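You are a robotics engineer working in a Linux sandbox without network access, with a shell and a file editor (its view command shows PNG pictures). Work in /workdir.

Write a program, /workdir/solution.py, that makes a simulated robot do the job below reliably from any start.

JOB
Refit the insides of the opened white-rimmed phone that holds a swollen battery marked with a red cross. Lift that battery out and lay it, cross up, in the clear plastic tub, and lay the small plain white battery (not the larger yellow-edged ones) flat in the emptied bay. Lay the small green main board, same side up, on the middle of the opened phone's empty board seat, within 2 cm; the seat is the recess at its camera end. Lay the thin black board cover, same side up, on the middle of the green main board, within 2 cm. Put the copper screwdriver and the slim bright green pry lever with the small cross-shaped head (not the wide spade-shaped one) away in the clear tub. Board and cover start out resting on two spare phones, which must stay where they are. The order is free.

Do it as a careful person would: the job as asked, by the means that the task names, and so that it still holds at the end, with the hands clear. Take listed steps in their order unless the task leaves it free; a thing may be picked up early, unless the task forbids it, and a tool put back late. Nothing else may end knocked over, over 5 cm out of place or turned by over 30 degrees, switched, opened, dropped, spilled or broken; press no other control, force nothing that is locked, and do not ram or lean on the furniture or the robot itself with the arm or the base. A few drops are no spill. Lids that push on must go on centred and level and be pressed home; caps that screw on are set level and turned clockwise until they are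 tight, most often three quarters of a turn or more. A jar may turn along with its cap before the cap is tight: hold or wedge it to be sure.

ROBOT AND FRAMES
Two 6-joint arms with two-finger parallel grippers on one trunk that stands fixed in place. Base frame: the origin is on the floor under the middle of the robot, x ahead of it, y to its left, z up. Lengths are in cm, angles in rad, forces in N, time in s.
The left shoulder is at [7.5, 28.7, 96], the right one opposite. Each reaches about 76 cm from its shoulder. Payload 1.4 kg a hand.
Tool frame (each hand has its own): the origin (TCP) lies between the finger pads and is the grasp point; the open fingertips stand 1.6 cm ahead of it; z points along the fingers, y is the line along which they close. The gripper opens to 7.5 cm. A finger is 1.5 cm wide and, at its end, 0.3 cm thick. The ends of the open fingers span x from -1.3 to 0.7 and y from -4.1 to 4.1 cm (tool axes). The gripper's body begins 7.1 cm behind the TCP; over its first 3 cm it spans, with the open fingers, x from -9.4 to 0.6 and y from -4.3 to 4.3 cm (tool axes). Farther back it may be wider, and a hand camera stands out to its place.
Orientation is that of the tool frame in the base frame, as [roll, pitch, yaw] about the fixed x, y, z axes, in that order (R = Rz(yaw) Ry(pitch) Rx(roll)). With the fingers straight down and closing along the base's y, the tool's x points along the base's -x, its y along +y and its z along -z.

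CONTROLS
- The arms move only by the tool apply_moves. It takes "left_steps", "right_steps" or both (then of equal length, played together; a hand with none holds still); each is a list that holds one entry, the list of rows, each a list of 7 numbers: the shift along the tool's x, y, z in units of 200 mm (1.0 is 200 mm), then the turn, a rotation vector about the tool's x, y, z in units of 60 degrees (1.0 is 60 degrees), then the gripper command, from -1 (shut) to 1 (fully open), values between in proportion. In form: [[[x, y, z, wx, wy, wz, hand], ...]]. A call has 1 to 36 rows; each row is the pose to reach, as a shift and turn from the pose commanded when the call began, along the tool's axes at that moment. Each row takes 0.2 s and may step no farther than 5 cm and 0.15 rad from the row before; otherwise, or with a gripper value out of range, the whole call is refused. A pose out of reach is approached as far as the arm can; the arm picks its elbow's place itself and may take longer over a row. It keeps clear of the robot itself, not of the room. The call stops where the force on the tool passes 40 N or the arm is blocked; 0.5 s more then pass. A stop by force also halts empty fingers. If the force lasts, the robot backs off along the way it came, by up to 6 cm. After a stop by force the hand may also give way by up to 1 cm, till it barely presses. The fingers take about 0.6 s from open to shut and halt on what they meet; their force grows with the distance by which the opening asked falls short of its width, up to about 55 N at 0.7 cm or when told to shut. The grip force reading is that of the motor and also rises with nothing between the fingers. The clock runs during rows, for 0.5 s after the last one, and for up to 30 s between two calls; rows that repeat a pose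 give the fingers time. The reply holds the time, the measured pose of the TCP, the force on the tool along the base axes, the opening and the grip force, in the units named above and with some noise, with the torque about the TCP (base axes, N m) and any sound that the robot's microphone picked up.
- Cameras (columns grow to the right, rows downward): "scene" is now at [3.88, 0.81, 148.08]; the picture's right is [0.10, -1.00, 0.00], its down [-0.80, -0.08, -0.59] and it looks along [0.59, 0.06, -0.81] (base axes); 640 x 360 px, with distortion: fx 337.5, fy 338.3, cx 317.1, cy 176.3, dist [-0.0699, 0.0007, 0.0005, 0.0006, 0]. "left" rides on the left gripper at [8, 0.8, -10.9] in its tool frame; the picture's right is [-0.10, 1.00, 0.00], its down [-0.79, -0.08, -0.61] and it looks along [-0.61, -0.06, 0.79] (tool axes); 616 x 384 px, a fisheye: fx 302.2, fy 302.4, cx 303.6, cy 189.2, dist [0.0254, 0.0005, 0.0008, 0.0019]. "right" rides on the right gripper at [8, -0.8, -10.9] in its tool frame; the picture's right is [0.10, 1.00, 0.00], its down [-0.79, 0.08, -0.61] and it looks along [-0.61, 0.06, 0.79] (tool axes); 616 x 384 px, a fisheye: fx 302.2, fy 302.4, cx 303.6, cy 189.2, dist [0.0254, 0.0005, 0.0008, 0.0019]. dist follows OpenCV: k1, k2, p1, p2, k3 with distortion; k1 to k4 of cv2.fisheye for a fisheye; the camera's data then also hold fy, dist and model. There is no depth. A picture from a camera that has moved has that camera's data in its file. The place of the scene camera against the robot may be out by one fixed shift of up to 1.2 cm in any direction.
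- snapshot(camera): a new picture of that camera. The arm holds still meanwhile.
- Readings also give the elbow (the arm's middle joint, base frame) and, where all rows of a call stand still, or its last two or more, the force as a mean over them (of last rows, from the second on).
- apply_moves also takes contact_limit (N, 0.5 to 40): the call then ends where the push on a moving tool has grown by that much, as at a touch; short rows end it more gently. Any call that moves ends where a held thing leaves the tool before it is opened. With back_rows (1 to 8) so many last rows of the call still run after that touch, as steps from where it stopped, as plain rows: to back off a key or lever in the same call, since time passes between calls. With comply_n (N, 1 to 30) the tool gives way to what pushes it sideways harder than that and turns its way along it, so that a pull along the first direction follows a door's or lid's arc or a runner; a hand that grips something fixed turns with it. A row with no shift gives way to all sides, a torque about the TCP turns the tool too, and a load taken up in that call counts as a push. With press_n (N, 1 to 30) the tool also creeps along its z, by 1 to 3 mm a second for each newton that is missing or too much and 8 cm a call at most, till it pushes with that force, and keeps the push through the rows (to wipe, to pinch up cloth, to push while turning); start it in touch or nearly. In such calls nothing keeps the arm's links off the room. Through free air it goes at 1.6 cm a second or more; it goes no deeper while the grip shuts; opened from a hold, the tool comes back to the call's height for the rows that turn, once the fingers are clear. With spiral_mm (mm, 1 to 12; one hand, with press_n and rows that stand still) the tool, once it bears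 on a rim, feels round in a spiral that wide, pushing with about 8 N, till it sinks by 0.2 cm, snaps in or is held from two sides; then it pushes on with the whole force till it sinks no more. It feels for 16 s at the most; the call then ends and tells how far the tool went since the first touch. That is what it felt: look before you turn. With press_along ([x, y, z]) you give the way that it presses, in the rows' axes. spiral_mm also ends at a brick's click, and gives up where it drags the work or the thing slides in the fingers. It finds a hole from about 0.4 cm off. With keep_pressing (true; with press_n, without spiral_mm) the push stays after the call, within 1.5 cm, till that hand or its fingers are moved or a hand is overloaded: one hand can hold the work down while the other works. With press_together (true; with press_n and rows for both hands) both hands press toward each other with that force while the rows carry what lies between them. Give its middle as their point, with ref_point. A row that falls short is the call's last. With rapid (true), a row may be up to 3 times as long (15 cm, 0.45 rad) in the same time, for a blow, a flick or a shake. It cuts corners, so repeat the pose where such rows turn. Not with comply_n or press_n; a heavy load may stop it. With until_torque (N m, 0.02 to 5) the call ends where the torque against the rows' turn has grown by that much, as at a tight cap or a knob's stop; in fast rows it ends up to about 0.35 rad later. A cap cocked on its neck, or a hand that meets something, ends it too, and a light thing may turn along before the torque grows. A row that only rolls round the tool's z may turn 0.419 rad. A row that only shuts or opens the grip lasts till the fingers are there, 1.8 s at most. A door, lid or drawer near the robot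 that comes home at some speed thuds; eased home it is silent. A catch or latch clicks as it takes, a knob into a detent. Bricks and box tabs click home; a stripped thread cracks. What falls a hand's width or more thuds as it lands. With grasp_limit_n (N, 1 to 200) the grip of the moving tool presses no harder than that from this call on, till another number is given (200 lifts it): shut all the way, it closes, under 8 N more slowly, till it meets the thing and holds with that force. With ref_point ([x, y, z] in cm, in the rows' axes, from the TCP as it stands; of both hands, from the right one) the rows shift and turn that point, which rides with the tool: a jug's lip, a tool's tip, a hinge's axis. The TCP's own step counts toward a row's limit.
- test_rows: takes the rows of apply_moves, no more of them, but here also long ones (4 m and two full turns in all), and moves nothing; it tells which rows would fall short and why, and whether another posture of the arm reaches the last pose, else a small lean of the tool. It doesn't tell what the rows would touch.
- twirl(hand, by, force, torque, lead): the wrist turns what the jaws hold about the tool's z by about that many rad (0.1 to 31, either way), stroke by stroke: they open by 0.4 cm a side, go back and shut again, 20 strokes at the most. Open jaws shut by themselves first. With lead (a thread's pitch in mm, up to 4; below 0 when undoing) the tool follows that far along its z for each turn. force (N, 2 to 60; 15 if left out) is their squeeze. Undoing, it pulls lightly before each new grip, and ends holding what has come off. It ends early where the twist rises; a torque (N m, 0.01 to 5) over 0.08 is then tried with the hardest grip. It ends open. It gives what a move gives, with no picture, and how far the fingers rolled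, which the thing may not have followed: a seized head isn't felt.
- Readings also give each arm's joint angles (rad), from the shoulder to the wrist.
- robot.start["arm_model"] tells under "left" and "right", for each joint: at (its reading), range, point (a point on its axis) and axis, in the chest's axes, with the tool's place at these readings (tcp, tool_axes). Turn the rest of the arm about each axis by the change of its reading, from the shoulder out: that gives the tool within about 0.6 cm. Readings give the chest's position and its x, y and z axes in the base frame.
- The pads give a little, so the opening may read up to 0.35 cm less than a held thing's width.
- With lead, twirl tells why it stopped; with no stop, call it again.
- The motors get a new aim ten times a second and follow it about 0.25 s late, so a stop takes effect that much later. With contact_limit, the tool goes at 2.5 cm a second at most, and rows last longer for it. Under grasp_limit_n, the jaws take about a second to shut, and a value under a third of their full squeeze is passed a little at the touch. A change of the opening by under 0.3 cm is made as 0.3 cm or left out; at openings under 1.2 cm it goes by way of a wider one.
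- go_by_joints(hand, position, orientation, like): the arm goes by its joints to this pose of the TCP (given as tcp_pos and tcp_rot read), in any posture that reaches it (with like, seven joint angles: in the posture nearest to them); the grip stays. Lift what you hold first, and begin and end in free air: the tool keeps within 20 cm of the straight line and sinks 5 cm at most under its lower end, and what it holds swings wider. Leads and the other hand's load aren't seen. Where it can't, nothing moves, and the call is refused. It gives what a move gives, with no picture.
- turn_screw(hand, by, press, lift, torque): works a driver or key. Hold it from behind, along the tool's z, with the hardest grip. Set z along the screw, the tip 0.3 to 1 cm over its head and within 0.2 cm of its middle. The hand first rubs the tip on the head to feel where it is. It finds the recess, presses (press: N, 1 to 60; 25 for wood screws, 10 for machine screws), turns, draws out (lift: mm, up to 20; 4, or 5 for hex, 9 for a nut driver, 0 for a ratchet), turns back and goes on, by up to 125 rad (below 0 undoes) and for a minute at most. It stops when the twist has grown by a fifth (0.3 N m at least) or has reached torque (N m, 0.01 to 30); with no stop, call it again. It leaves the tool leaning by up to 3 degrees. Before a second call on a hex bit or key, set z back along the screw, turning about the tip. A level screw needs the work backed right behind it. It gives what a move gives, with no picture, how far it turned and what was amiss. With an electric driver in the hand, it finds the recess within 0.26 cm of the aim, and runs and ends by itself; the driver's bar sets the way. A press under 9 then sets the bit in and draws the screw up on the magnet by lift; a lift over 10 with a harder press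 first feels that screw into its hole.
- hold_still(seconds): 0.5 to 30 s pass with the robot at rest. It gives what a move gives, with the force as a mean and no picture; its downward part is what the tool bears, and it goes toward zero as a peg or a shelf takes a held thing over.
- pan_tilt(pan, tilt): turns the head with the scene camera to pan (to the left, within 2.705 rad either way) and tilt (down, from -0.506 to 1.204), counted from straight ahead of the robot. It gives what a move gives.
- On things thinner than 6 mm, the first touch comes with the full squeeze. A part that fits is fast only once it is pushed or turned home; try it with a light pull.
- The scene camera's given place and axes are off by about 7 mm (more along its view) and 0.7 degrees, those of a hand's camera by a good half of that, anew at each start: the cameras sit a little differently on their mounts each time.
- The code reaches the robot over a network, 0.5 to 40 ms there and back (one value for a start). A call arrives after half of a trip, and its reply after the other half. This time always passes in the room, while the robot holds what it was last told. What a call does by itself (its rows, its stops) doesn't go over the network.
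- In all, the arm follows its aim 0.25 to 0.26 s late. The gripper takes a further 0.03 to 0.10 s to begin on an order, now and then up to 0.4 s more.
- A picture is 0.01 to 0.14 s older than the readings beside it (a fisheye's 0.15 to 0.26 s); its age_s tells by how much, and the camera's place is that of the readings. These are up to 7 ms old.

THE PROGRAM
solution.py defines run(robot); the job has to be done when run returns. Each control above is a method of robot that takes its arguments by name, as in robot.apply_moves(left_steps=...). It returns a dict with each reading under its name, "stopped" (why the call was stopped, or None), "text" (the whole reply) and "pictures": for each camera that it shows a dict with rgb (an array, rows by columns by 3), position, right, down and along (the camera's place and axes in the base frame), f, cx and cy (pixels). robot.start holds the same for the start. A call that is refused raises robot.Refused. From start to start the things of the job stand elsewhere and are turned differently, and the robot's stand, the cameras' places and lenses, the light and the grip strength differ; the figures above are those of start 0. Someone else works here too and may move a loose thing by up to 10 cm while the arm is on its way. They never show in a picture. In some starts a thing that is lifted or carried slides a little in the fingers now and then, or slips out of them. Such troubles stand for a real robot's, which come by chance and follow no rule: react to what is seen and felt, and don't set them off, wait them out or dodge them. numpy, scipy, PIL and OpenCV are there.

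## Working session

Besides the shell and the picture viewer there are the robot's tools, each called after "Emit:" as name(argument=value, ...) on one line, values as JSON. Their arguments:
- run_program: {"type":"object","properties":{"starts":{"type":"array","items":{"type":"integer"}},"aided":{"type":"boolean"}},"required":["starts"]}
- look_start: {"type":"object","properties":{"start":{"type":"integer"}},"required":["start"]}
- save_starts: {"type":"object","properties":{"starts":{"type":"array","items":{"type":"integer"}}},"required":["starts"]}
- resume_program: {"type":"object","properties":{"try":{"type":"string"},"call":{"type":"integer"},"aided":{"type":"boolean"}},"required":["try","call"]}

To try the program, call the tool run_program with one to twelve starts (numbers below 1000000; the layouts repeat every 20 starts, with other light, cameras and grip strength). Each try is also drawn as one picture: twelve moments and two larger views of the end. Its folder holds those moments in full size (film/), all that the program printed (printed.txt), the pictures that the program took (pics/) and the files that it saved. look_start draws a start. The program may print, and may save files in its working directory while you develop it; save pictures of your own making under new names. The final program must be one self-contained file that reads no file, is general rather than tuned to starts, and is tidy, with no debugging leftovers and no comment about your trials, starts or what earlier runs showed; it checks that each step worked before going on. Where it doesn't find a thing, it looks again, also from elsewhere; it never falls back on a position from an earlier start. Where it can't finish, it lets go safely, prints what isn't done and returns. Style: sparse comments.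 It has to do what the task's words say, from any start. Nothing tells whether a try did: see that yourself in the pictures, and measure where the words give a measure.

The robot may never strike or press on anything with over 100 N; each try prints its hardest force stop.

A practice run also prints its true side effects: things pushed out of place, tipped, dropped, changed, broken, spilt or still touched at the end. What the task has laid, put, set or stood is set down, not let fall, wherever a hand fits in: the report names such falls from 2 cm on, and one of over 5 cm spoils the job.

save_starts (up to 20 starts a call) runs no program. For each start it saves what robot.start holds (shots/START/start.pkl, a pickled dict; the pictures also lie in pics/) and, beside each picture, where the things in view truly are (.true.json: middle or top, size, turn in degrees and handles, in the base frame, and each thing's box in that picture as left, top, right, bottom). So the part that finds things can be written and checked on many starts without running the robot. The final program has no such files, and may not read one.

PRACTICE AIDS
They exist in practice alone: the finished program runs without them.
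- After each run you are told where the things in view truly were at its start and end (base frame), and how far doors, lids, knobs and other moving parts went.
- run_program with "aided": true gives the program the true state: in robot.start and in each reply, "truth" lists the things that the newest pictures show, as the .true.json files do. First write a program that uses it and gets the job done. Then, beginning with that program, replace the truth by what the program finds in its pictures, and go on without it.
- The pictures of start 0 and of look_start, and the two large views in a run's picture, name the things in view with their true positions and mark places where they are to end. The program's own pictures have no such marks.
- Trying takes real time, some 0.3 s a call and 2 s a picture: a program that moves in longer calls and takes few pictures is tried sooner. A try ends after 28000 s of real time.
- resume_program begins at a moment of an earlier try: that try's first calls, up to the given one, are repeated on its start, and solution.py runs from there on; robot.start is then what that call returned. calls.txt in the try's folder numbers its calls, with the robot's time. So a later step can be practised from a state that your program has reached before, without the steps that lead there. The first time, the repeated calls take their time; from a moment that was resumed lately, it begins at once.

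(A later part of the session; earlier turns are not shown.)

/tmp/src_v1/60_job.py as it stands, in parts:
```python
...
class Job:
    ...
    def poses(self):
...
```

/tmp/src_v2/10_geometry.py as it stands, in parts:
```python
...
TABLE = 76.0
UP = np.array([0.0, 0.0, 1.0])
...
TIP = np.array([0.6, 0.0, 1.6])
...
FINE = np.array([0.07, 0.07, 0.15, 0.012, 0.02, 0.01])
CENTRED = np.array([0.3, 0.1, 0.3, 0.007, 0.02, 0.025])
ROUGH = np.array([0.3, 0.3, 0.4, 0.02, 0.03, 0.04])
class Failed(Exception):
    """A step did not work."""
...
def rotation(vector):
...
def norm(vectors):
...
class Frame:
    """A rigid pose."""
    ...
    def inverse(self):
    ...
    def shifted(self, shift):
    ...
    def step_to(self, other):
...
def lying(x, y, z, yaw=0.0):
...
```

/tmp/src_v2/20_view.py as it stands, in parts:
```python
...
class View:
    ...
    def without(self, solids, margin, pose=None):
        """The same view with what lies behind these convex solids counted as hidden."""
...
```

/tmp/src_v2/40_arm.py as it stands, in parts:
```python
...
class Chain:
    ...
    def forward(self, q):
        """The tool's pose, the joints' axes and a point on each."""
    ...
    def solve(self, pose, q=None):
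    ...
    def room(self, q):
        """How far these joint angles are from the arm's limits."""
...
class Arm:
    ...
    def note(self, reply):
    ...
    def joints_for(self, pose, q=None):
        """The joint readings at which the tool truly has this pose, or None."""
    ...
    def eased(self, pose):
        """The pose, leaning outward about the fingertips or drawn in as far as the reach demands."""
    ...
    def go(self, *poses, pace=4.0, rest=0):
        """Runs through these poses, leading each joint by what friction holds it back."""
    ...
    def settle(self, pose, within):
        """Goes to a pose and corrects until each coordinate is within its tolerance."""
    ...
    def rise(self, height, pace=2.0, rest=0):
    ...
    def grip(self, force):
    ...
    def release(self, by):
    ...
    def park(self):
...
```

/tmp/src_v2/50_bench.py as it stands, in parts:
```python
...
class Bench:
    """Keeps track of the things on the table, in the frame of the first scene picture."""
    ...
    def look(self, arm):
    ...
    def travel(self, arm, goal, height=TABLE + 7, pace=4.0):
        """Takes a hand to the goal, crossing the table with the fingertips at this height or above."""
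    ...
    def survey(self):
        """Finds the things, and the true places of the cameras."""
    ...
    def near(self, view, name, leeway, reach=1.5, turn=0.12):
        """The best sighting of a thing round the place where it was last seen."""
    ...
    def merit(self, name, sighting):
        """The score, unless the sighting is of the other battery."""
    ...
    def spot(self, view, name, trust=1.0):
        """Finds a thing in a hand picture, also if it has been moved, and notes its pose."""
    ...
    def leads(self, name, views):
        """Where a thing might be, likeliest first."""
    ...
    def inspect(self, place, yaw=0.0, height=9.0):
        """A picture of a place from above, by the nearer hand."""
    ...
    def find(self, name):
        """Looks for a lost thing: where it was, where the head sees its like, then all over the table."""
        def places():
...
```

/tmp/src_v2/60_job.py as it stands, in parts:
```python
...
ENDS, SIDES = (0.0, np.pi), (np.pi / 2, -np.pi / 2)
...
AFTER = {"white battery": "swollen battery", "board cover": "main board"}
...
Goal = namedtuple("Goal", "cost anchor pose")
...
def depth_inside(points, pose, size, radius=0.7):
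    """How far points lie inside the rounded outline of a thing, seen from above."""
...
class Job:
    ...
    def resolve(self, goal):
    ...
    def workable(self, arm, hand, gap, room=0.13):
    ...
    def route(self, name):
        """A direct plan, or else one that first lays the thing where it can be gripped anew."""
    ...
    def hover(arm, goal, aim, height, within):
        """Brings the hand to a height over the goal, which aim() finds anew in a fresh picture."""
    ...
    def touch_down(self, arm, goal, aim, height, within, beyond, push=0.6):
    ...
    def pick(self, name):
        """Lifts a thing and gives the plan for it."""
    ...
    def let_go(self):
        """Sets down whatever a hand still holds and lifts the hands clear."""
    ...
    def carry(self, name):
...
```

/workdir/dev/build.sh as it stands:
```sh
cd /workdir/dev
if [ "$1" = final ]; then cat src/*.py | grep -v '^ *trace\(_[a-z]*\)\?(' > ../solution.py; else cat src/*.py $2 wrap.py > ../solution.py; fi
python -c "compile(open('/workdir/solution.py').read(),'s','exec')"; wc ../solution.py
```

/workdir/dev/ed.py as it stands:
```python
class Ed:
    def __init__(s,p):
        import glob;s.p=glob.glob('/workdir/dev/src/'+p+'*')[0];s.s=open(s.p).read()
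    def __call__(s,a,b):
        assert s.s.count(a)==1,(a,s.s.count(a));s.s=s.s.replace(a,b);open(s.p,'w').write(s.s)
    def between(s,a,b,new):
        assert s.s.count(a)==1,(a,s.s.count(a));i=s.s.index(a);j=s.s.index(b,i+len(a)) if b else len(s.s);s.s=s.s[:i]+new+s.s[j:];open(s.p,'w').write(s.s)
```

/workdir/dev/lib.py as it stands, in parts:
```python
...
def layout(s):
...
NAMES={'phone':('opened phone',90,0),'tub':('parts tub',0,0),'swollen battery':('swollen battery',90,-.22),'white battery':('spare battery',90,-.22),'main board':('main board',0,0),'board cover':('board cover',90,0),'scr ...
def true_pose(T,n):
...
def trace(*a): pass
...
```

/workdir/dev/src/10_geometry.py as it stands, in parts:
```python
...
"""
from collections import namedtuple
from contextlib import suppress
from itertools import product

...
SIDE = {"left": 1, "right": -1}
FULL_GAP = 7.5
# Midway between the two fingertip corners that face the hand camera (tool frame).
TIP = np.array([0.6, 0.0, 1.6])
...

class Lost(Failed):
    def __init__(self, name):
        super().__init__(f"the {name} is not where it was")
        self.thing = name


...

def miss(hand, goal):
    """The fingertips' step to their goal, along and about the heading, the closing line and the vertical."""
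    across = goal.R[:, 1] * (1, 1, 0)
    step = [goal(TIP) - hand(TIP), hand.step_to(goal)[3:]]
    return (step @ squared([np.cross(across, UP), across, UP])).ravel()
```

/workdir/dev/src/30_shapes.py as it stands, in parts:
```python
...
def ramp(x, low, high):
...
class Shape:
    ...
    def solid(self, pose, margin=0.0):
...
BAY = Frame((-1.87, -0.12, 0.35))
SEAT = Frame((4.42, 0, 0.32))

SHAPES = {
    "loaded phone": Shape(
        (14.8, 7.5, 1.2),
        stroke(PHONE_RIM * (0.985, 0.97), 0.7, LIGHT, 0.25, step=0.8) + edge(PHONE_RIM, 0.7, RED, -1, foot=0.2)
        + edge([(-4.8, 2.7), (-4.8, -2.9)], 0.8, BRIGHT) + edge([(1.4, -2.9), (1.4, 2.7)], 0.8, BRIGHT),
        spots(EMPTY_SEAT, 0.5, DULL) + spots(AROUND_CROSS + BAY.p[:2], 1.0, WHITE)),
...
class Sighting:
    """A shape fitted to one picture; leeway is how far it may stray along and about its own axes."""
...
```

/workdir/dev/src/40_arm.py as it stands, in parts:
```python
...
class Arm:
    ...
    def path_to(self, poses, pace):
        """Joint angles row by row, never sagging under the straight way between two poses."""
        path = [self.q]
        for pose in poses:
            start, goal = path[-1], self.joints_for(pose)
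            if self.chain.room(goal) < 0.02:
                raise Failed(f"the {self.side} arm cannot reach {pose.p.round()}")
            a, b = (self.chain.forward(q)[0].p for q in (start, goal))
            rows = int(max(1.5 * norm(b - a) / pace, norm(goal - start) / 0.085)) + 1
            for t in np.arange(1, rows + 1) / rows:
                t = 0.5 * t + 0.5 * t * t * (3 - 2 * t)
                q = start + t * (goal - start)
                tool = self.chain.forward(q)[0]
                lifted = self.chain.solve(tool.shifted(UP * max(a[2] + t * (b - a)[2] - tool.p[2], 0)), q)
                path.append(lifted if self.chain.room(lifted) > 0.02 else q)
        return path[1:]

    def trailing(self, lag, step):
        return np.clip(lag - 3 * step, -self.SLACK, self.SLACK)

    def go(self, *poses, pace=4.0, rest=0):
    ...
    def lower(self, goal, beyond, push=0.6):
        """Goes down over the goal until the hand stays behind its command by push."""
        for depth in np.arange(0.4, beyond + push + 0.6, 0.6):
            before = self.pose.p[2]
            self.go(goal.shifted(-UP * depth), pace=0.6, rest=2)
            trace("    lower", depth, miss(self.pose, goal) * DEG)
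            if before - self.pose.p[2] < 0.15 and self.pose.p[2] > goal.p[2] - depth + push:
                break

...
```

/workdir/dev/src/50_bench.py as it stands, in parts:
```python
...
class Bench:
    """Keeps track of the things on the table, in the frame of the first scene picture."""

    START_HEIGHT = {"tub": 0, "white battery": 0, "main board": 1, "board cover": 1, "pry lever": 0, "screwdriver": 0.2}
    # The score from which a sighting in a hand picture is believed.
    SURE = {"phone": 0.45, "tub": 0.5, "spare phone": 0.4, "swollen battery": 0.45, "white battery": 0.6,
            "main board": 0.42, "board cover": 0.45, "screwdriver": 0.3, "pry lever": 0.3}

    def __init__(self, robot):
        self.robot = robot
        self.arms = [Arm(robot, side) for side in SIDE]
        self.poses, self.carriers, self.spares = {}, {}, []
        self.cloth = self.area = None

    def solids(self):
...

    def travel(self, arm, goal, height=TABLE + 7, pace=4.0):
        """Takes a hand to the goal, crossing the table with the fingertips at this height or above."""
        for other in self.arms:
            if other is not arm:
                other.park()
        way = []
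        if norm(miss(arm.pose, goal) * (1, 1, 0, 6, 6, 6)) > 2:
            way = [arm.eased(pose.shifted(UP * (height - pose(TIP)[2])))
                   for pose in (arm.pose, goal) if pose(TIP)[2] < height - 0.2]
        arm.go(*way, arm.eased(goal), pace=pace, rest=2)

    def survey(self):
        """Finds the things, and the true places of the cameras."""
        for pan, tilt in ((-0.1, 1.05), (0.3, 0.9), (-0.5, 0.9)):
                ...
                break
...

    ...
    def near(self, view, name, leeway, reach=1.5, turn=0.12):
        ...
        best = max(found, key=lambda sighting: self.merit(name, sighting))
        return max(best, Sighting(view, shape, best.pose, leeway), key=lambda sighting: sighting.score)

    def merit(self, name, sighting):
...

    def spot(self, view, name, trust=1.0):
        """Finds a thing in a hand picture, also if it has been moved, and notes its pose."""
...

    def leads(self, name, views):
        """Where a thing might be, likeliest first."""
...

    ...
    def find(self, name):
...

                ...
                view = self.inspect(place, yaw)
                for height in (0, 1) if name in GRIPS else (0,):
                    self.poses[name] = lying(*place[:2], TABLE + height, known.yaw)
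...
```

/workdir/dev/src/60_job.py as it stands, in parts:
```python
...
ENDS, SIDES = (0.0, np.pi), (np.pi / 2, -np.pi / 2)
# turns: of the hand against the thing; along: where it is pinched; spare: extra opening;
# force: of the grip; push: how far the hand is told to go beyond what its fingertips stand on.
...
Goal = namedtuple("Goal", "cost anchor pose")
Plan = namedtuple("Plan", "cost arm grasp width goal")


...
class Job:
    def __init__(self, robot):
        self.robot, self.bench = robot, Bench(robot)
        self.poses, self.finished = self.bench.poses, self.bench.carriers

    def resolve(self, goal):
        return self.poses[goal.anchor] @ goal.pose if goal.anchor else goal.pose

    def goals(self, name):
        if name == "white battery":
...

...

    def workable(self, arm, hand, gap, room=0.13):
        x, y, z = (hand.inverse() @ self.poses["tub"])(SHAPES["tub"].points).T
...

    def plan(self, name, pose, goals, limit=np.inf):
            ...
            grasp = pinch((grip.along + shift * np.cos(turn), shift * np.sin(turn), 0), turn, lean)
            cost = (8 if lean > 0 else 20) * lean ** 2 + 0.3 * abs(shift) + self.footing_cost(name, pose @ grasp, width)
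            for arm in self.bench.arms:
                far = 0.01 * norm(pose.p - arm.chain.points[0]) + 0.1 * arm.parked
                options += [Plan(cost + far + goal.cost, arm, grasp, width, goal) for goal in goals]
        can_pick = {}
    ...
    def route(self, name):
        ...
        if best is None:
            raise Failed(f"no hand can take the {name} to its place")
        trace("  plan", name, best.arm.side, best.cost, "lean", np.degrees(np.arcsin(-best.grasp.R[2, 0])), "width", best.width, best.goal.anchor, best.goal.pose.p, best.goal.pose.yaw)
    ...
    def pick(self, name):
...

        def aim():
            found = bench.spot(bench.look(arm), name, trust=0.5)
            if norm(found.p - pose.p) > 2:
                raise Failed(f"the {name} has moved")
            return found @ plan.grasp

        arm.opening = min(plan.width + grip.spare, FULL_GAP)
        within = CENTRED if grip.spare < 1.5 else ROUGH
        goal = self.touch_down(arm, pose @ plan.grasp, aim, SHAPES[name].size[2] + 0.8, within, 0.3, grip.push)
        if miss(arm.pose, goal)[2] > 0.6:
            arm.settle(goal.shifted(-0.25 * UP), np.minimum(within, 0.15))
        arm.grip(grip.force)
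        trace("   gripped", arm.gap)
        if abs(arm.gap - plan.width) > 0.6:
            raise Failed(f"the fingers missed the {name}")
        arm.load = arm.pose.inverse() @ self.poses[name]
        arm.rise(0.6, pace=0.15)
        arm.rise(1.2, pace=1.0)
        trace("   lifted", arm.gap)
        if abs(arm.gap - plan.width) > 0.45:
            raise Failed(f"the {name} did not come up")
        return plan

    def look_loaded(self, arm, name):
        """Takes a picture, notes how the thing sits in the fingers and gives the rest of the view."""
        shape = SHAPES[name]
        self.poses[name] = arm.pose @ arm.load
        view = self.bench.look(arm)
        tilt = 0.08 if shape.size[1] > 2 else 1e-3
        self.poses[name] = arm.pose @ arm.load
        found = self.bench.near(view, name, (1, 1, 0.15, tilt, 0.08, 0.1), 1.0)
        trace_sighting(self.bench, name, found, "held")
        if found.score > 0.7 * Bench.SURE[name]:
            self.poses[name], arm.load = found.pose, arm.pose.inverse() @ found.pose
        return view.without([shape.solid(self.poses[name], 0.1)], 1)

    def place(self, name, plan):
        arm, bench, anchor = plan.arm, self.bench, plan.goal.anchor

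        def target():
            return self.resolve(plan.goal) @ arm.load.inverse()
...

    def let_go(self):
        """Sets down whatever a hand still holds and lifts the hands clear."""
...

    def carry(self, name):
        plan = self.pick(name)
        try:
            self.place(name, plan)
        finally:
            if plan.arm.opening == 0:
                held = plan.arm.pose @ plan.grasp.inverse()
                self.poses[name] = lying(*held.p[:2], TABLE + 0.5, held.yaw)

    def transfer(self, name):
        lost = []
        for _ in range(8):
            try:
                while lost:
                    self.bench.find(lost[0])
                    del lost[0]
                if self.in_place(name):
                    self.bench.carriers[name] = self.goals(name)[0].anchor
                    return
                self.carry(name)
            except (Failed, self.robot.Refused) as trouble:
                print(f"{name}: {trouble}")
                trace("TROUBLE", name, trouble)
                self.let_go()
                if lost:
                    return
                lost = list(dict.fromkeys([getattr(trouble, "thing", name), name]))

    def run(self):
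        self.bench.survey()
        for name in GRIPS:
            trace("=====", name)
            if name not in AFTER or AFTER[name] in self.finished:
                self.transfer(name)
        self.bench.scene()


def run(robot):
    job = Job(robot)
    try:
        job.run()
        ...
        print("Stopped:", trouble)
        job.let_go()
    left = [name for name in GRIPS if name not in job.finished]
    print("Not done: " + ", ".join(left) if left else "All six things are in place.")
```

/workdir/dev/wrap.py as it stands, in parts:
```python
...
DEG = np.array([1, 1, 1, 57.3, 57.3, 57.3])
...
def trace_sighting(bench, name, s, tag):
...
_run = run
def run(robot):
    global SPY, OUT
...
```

```bash
cd /workdir/dev; cat > /tmp/e.py <<'E'
from ed import Ed
e=Ed('10')
e('''class Lost(Failed):''','''class Unreachable(Failed):
    def __init__(self, name):
        super().__init__(f"no hand can take the {name} to its place")


class Lost(Failed):''')
e('''FULL_GAP = 7.5
''','''TOOLS = ("screwdriver", "pry lever")
PLATES = ("swollen battery", "white battery", "main board", "board cover")
FULL_GAP = 7.5
''')
e('''def miss(hand, goal):''','''def tip_height(hand):
    return hand([TIP, TIP * (-1, 1, 1)])[:, 2].min()


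def miss(hand, goal):''')

e=Ed('40')
e('''"""Joint angles row by row, never sagging under the straight way between two poses."""''','''"""Joint angles row by row, with the tool on the straight way from pose to pose."""''')
e('''                tool = self.chain.forward(q)[0]
                lifted = self.chain.solve(tool.shifted(UP * max(a[2] + t * (b - a)[2] - tool.p[2], 0)), q)
                path.append(lifted if self.chain.room(lifted) > 0.02 else q)
''','''                tool = self.chain.forward(q)[0]
                for share in (1, 0.5, 0):
                    straight = self.chain.solve(tool.shifted((a + t * (b - a) - tool.p) * (share, share, 1)), q)
                    if self.chain.room(straight) > 0.02:
                        q = straight
                        break
                path.append(q)
''')
e("pace=0.6, rest=2)","pace=0.35, rest=2)")

e=Ed('50')
e('''"tub": 0.5, "spare phone": 0.4, "swollen battery": 0.45, "white battery": 0.6,
            "main board": 0.42, "board cover": 0.45, "screwdriver": 0.3, "pry lever": 0.3}''','''"tub": 0.55, "swollen battery": 0.5, "white battery": 0.62,
            "main board": 0.45, "board cover": 0.48, "screwdriver": 0.4, "pry lever": 0.35}''')
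e("self.poses, self.carriers, self.spares = {}, {}, []","self.poses, self.carriers, self.seen_in, self.spares = {}, {}, {}, []")
e('''        return max(best, Sighting(view, shape, best.pose, leeway), key=lambda sighting: sighting.score)
''','''        best = max(best, Sighting(view, shape, best.pose, leeway), key=lambda sighting: sighting.score)
        if name in PLATES and leeway == Sighting.LEVEL:
            tilted = Sighting(view, shape, Sighting(view, shape, best.pose, Sighting.LOOSE).pose, Sighting.LOOSE)
            if tilted.pose.tilt > 0.07 and tilted.score > max(1.2 * best.score, self.SURE[name]):
                return tilted
        return best
''')
e.between("    def spot(","    def leads(",'''    def spot(self, view, name, trust=1.0, tracking=False):
        """Finds a thing in a hand picture, also if it has been moved, and notes its pose."""
        leeway, sure = Sighting.LEVEL if name in PLATES + TOOLS else Sighting.FLAT, self.SURE[name]
        self.poses[name] = lying(*self.poses[name].p[:2], max(self.poses[name].p[2], TABLE), self.poses[name].yaw)
        found = self.near(view, name, leeway)
        trace_sighting(self, name, found, "near")
        score = self.merit(name, found)
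        if score < (0.6 if tracking else 1.3) * sure:
            moved = self.near(view, name, leeway, 11, np.pi)
            trace_sighting(self, name, moved, "wide")
            if self.merit(name, moved) > max(sure, 1.1 * score) and (moved.seen > 0.75 or leeway == Sighting.FLAT):
                found, score = moved, moved.score
        if score < trust * sure:
            raise Lost(name)
        self.note(name, found.pose)
        self.seen_in[name] = view
        return found.pose

''')
e("(0, 1) if name in GRIPS else (0,)","(0, 1) if name in PLATES + TOOLS else (0,)")

e=Ed('60')
e.between("# turns: of the hand","AFTER =",'''# turns: of the hand against the thing; along: where it is pinched; spare: extra opening; force: of the grip.
Grip = namedtuple("Grip", "turns along spare force")
GRIPS = {
    "swollen battery": Grip(ENDS, 0.0, 0.8, 12),
    "screwdriver": Grip(ENDS, -0.5, 1.8, 15),
    "pry lever": Grip(ENDS, 0.3, 1.8, 12),
    "white battery": Grip(ENDS, 0.0, 0.8, 12),
    "main board": Grip(ENDS + SIDES, 0.0, 0.9, 8),
    "board cover": Grip(ENDS + SIDES, 0.0, 0.6, 8),
}
''')
e('''        self.poses, self.finished = self.bench.poses, self.bench.carriers
''','''        self.poses, self.finished = self.bench.poses, self.bench.carriers
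        self.misses = Counter()
''')
e.between("    def goals(self, name):","    def workable(",'''    def over(self, name, points):
        return depth_inside(points, self.poses[name], SHAPES[name].size)

    def goals(self, name):
        if name == "white battery":
            return [Goal(0, "phone", BAY)]
        if name == "main board":
            return [Goal(1.5 * (turn in ENDS), "phone", SEAT @ lying(0, 0, 0, turn)) for turn in SIDES + ENDS]
        if name == "board cover":
            return [Goal(0, "phone", SEAT @ lying(0, 0, 0.2, turn)) for turn in ENDS]
        if name == "swollen battery":
            return [Goal(2 * abs(y) + 0.2 * abs(x), "tub", lying(x, y, TUB_FILL, turn))
                    for x, y, turn in product((0, -2.5, 2.5), (0, -1.2, 1.2), ENDS + SIDES)]
        stowed = [self.poses["tub"].inverse()(self.poses[other].p)[1] for other in TOOLS if other in self.finished]
        goals = []
        for y, turn, roll in product((-3.9, 3.9, -3.3, 3.3), ENDS, (0, -0.15, 0.15, -0.3, 0.3, -0.5, 0.5)):
            taken = any(abs(y - other) < 1.2 for other in stowed)
            pose = lying(0, y, TUB_FILL + 0.15 + 0.3 * taken, turn) @ Frame(R=rotation((roll, 0, 0)))
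            goals.append(Goal(2 * (3.9 - abs(y)) + 6 * roll ** 2 + taken, "tub", pose))
        return goals

    def seated(self):
        """Whether the corners of the white battery show where they would if it lay flat in the bay."""
        view, shape = self.bench.seen_in["white battery"], SHAPES["white battery"]
        to_bay = (self.poses["phone"] @ BAY).inverse()
        pose, eye = to_bay @ Sighting(view, shape, self.poses["white battery"], Sighting.LOOSE).pose, to_bay(view.pose.p)
        rays, corners = shape.solid(pose)[1::2] - eye, shape.solid(Frame())[1::2]
        apparent = eye + rays * ((corners - eye) / rays)[:, 2:]
        trace("   off", pose.p, np.degrees(pose.yaw), np.degrees(pose.tilt), (apparent - corners)[:, 0], (apparent - corners)[:, 1])
        return abs(apparent - corners).max() < BAY_PLAY + (0.06 if pose.tilt < 0.022 else -0.04)

    def in_place(self, name, within):
        pose = self.poses[name]
        if name == "white battery":
            return self.seated()
        if name in ("main board", "board cover"):
            below = self.poses["main board"] if name == "board cover" else self.poses["phone"] @ SEAT
            trace("   off", pose.p - below.p)
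            return norm((pose.p - below.p)[:2]) < within
        return self.over("tub", SHAPES[name].solid(pose)).min() > 0.1 and pose.tilt < 0.2

    # ---- planning

    def footing_cost(self, name, hand, width):
        """Whether a finger would meet the edge of a phone as it closes."""
        phones = [(spare, SHAPES["spare phone"].size) for spare in self.bench.spares]
        cost = 0.0
        for phone, sign in product(phones + [(self.poses["phone"], SHAPES["phone"].size)], (-1, 1)):
            shut, wide = (depth_inside(hand([(x, sign * gap / 2, 1.6) for x in (0, 0.6)]), *phone).max()
                          for gap in (width, width + GRIPS[name].spare))
            cost += 2 * ramp(shut, -0.4, -0.1) * ramp(wide, 0.35, 0.1)
        return cost

''')
e('''self.footing_cost(name, pose @ grasp, width)
''','''self.footing_cost(name, pose @ grasp, width)
            cost += self.misses[name, width]
''')
e('''            raise Failed(f"no hand can take the {name} to its place")''','''            raise Unreachable(name)''')
e.between("        def aim():\n            found = bench.spot","    def let_go",'''        def aim():
            found = bench.spot(bench.look(arm), name, trust=0.5, tracking=True)
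            if norm(found.p - pose.p) > 2:
                raise Failed(f"the {name} has moved")
            return found @ plan.grasp

        # Little of a battery stands out of the bay, so the fingertips have to bear firmly on the ledges.
        in_bay = "battery" in name and self.over("phone", pose.p) > 2.5
        arm.opening = min(plan.width + grip.spare, FULL_GAP)
        within = ROUGH if name in TOOLS else CENTRED
        goal = self.touch_down(arm, pose @ plan.grasp, aim, SHAPES[name].size[2] + 0.8, within, 0.5, 0.6 + 0.9 * in_bay)
        if miss(arm.pose, goal)[2] > 0.6:
            arm.settle(goal.shifted(-0.25 * UP), np.minimum(within, 0.15))
        arm.grip(grip.force)
        trace("   gripped", arm.gap)
        if not plan.held:
            self.misses[name, plan.width] += 1
            raise Failed(f"the fingers missed the {name}")
        # What the fingertips stand on tells the thing's height better than a picture does.
        pose = self.poses[name]
        felt = tip_height(arm.pose) - 0.2 * in_bay - pose.p[2]
        arm.load = arm.pose.inverse() @ pose.shifted(UP * felt * (abs(felt) < 0.35))
        arm.rise(0.6, pace=0.15)
        arm.rise(1.2, pace=1.0)
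        trace("   lifted", arm.gap, felt)
        return plan

    def look_loaded(self, name, plan):
        """Takes a picture, notes how the thing sits in the fingers and gives the rest of the view."""
        arm, shape = plan.arm, SHAPES[name]
        self.poses[name] = arm.pose @ arm.load
        if not plan.held:
            raise Failed(f"the {name} has slipped out")
        view = self.bench.look(arm)
        self.poses[name] = arm.pose @ arm.load
        found = Sighting(view, shape, self.poses[name])
        slid = self.bench.near(view, name, (1, 1, 0.15, 0.08 if name in PLATES else 1e-3, 0.08, 0.1), 1.0)
        trace("    flat/slid", found.score, slid.score, found.pose.step_to(slid.pose) * DEG)
        if slid.score > 1.35 * found.score:
            found = slid
        trace_sighting(self.bench, name, found, "held")
        if found.score > 0.6 * Bench.SURE[name]:
            self.poses[name], arm.load = found.pose, arm.pose.inverse() @ found.pose
        return view.without([shape.solid(self.poses[name], 0.1)], 1)

    def ferry(self, arm, name, goal):
        """Carries a thing to above its goal, as low as can be and round the tub if it doesn't go there."""
        start, end = arm.pose(TIP), goal(TIP)
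        aside = np.cross(end - start, UP) / (norm(end - start) + 1e-6)
        for shift in (0, 3, -3, 6, -6, 9, -9):
            via = (start + end) / 2 + shift * aside
            if self.over("tub", np.linspace([start, via], [via, end], 12)).max() < -norm(SHAPES[name].size) / 2 - 0.8:
                height = 2.6
                break
        else:
            shift, height = 0, SHAPES["tub"].size[2] + 0.7
        hang = max(hand(TIP)[2] - min(SHAPES[name].solid(hand @ arm.load)[:, 2].min(), tip_height(hand))
                   for hand in (arm.pose, goal))
        height += TABLE + hang
        self.bench.travel(arm, goal.shifted(UP * (height - end[2])), height, 2.5, shift * aside)

    def place(self, name, plan):
        arm, bench, anchor = plan.arm, self.bench, plan.goal.anchor

        def aim(tracking=True):
            view = self.look_loaded(name, plan)
            if anchor:
                bench.spot(view, anchor, 0.5 if tracking else 0.7, tracking)
            return arm.eased(self.resolve(plan.goal) @ arm.load.inverse())

        self.look_loaded(name, plan)
        goal = self.resolve(plan.goal) @ arm.load.inverse()
        for _ in range(3):
            self.ferry(arm, name, goal)
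            goal = aim(tracking=False)
            if norm(miss(arm.pose, goal)[:2]) < 1.2:
                break
        if self.over("phone", goal(TIP)) > 0:
            # The fingers have no room in the phone's recesses, so they stop at its rim.
            goal = self.hover(arm, goal, aim, 1.3, ROUGH)
            height = max(TABLE + SHAPES["phone"].size[2] + 0.15 - tip_height(goal), 0.1)
            self.hover(arm, goal, aim, height, FINE if "battery" in name else FINE * (1.6, 2, 1.2, 1.5, 1.5, 1.5))
        elif anchor and name in TOOLS:
            # Bearing down beside the middle would tip what lies in the tub.
            self.hover(arm, self.hover(arm, goal, aim, 1.3, ROUGH), aim, 0, np.minimum(ROUGH, 0.2))
        else:
            self.touch_down(arm, goal, aim, 1.3, ROUGH, 1.4)
        arm.release(0.5)
        arm.rise(1.0, pace=0.5)
        arm.rise(3.5, rest=2)
        arm.release(FULL_GAP)
        view = bench.look(arm)
        if anchor:
            bench.spot(view, anchor, trust=0.5, tracking=True)
        # A tool may roll out of sight inside the tub.
        with suppress(Lost if anchor and name in TOOLS else ()):
            bench.spot(view, name, trust=0.7, tracking=True)

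''')
e.between("    def carry(self, name):","def run(robot):",'''    def carry(self, name):
        plan = self.pick(name)
        try:
            self.place(name, plan)
        except Lost:
            if plan.arm.load:
                self.place(name, replace(plan, goal=Goal(0, None, plan.source)))
            raise
        finally:
            if plan.arm.opening == 0:
                held = plan.arm.pose @ plan.grasp.inverse()
                self.poses[name] = lying(*held.p[:2], TABLE + 0.5, held.yaw)

    def transfer(self, name, lost):
        """Works on a thing until it is seen in its place; lost lists what has to be looked for first."""
        unreachable = 0
        for attempt in range(10):
            try:
                if not lost:
                    self.carry(name)
                while lost:
                    self.bench.find(lost[0])
                    del lost[0]
                if self.in_place(name, 0.8 if attempt < 3 else 1.5):
                    self.finished[name] = self.goals(name)[0].anchor
                    return
            except (Failed, self.robot.Refused) as trouble:
                print(f"{name}: {trouble}")
                trace("TROUBLE", name, trouble)
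                self.let_go()
                unreachable += isinstance(trouble, Unreachable)
                if lost or unreachable > 1:
                    return
                lost = list(dict.fromkeys([getattr(trouble, "thing", name), name]))

    def review(self):
        """Looks at the phone and the tub once more and gives the things that have left their places."""
        gone = []
        for anchor in set(self.finished.values()):
            view = self.bench.inspect(self.poses[anchor].p, height=7)
            try:
                self.bench.spot(view, anchor, trust=0.7)
            except Lost:
                self.bench.find(anchor)
            for name in PLATES + TOOLS:
                covered = name == "main board" and "board cover" in self.finished
                if self.finished.get(name) == anchor and not covered:
                    before = self.poses[name]
                    try:
                        shift = self.bench.spot(self.bench.seen_in[anchor], name, 0.5, tracking=True).p - before.p
                        gone += [name] * bool(norm(shift[:2]) > 1 and not self.in_place(name, 1.5))
                    except Lost:
                        gone += [name] * (name in PLATES)
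        trace("review", gone)
        return gone

    def run(self):
        self.bench.survey()
        gone = []
        for _ in range(2):
            for name in GRIPS:
                if name not in self.finished and (name not in AFTER or AFTER[name] in self.finished):
                    trace("=====", name)
                    self.transfer(name, [name] * (name in gone))
            gone = self.review()
            for name in gone:
                del self.finished[name]
            if not gone:
                break


''')
e('''        job.let_go()
    left''','''        job.let_go()
    for arm in job.bench.arms:
        with suppress(Failed, robot.Refused):
            arm.park()
    left''')
e('''Plan = namedtuple("Plan", "cost arm grasp width goal")
''','''

@dataclass
class Plan:
    cost: float
    arm: Arm
    grasp: Frame
    width: float
    source: Frame
    goal: Goal

    @property
    def held(self):
        return -0.4 < self.arm.gap - self.width < 0.2
''')
e("arm, grasp, width, goal) for","arm, grasp, width, pose, goal) for")
e=Ed('10')
e("from collections import namedtuple","from collections import Counter, namedtuple")
e("from itertools","from dataclasses import dataclass, replace\nfrom itertools")
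e=Ed('30')
e('''SEAT = Frame((4.42, 0, 0.32))
''','''BAY_PLAY = 0.27
SEAT = Frame((4.42, 0, 0.32))
TUB_FILL = 1.7
''')
e=Ed('50')
e.between("    def travel(","    def survey",'''    def travel(self, arm, goal, height=TABLE + 7, pace=4.0, detour=(0, 0, 0)):
        """Takes a hand to the goal, crossing the table with the fingertips at this height or above."""
        for other in self.arms:
            if other is not arm:
                other.park()
        way = []
        if norm(miss(arm.pose, goal) * (1, 1, 0, 6, 6, 6)) > 2:
            way = [arm.eased(pose.shifted(UP * max(height - pose(TIP)[2], 0))) for pose in (arm.pose, goal)]
            if norm(detour) > 1:
                halfway = arm.true_pose(np.mean([arm.joints_for(pose) for pose in way], axis=0))
                way.insert(1, arm.eased(halfway.shifted((way[0](TIP) + way[1](TIP)) / 2 + detour - halfway(TIP))))
        arm.go(*way, arm.eased(goal), pace=pace, rest=2)

''')
E
PYTHONPATH=. python /tmp/e.py; sh build.sh
cat > pl.py <<'E'
from lib import *
class Rb: pass
for s in map(int,sys.argv[1:]):
    rb=Rb();rb.start=pickle.load(open(f'/workdir/shots/{s}/start.pkl','rb'));j=Job(rb);T=layout(s)
    for n in NAMES:
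        if n!='spare phone':j.poses[n]=true_pose(T,n)
    ph=j.poses['phone'].p;j.bench.spares=[true_pose(T,'spare phone'),lying(*j.poses['board cover'].p[:2],76,np.pi/2)];j.bench.cloth=Rb();j.bench.cloth.middle=ph;o=[];t=time.time()
    for n in GRIPS:
        try:
            for k in range(2):
                p=j.route(n);o.append(f'{n[:3]}:{p.arm.side[0]} {p.cost:.1f} L{np.degrees(np.arcsin(-p.grasp.R[2,0])):.0f}'+(f' y{p.goal.pose.p[1]:.1f} r{p.goal.pose.tilt:.2f}' if n in TOOLS else f' w{p.width}' if 'board' in n else ''));j.poses[n]=j.resolve(p.goal)
                if p.goal.anchor:break
            j.finished[n]=1
        except Failed as e:o.append(n+' NONE')
    print(s,' | '.join(o),'%.0fs'%(time.time()-t))
E
python pl.py 0 14 3 15 9 10 16 19
```

```text
 1557  9075 74073 ../solution.py
0 swo:r 2.6 L29 | scr:r 0.7 L6 y3.9 r0.15 | pry:r 1.6 L-0 y3.9 r0.15 | whi:r 1.9 L24 | mai:l 7.6 L46 w5.0 | boa:l 4.0 L38 w6.9 53s
14 swo:r 1.3 L18 | scr:r 0.4 L-0 y-3.9 r0.00 | pry:r 0.9 L-0 y3.9 r0.30 | whi:r 0.5 L-0 | mai:r 4.9 L42 w5.0 | boa:r 1.3 L18 w6.9 1s
3 swo:r 1.3 L18 | scr:r 0.5 L-0 y-3.9 r0.00 | pry:r 1.0 L-0 y3.9 r0.30 | whi:r 4.7 L-0 | whi:r 1.3 L18 | mai:l 4.4 L29 w5.0 | boa:l 2.5 L29 w6.9 3s
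15 swo:r 2.0 L24 | scr:r 0.5 L-0 y-3.9 r0.00 | pry:r 1.0 L-0 y3.9 r0.30 | whi:r 4.7 L-0 | whi:l 1.3 L18 | mai:l 1.6 L18 w5.4 | boa:l 1.8 L24 w6.9 2s
9 swo:r 2.0 L24 | scr:r 0.5 L-0 y-3.9 r0.00 | pry:r 1.0 L-0 y3.9 r0.30 | whi:r 1.8 L24 | mai:l 0.6 L6 w5.0 | boa:l 0.5 L6 w6.9 1s
10 swo:r 0.6 L6 | scr:r 0.4 L-0 y-3.9 r0.00 | pry:r 0.4 L-0 y3.9 r0.00 | whi:r 0.4 L6 | mai:l 1.3 L18 w5.4 | boa:l 1.2 L18 w6.9 1s
16 swo:r 0.6 L6 | scr:r 0.4 L-0 y-3.9 r0.00 | pry:r 0.4 L-0 y3.9 r0.00 | whi:r 3.9 L-0 | whi:r 0.5 L6 | mai:l 1.3 L18 w5.4 | boa:l 1.2 L18 w6.9 6s
19 swo:r 0.4 L-0 | scr:r 0.3 L-0 y-3.9 r0.00 | pry:r 0.3 L-0 y3.9 r0.00 | whi:r 0.3 L-0 | mai:l 0.8 L-0 w5.0 | boa:l 0.4 L6 w6.9 0s
```

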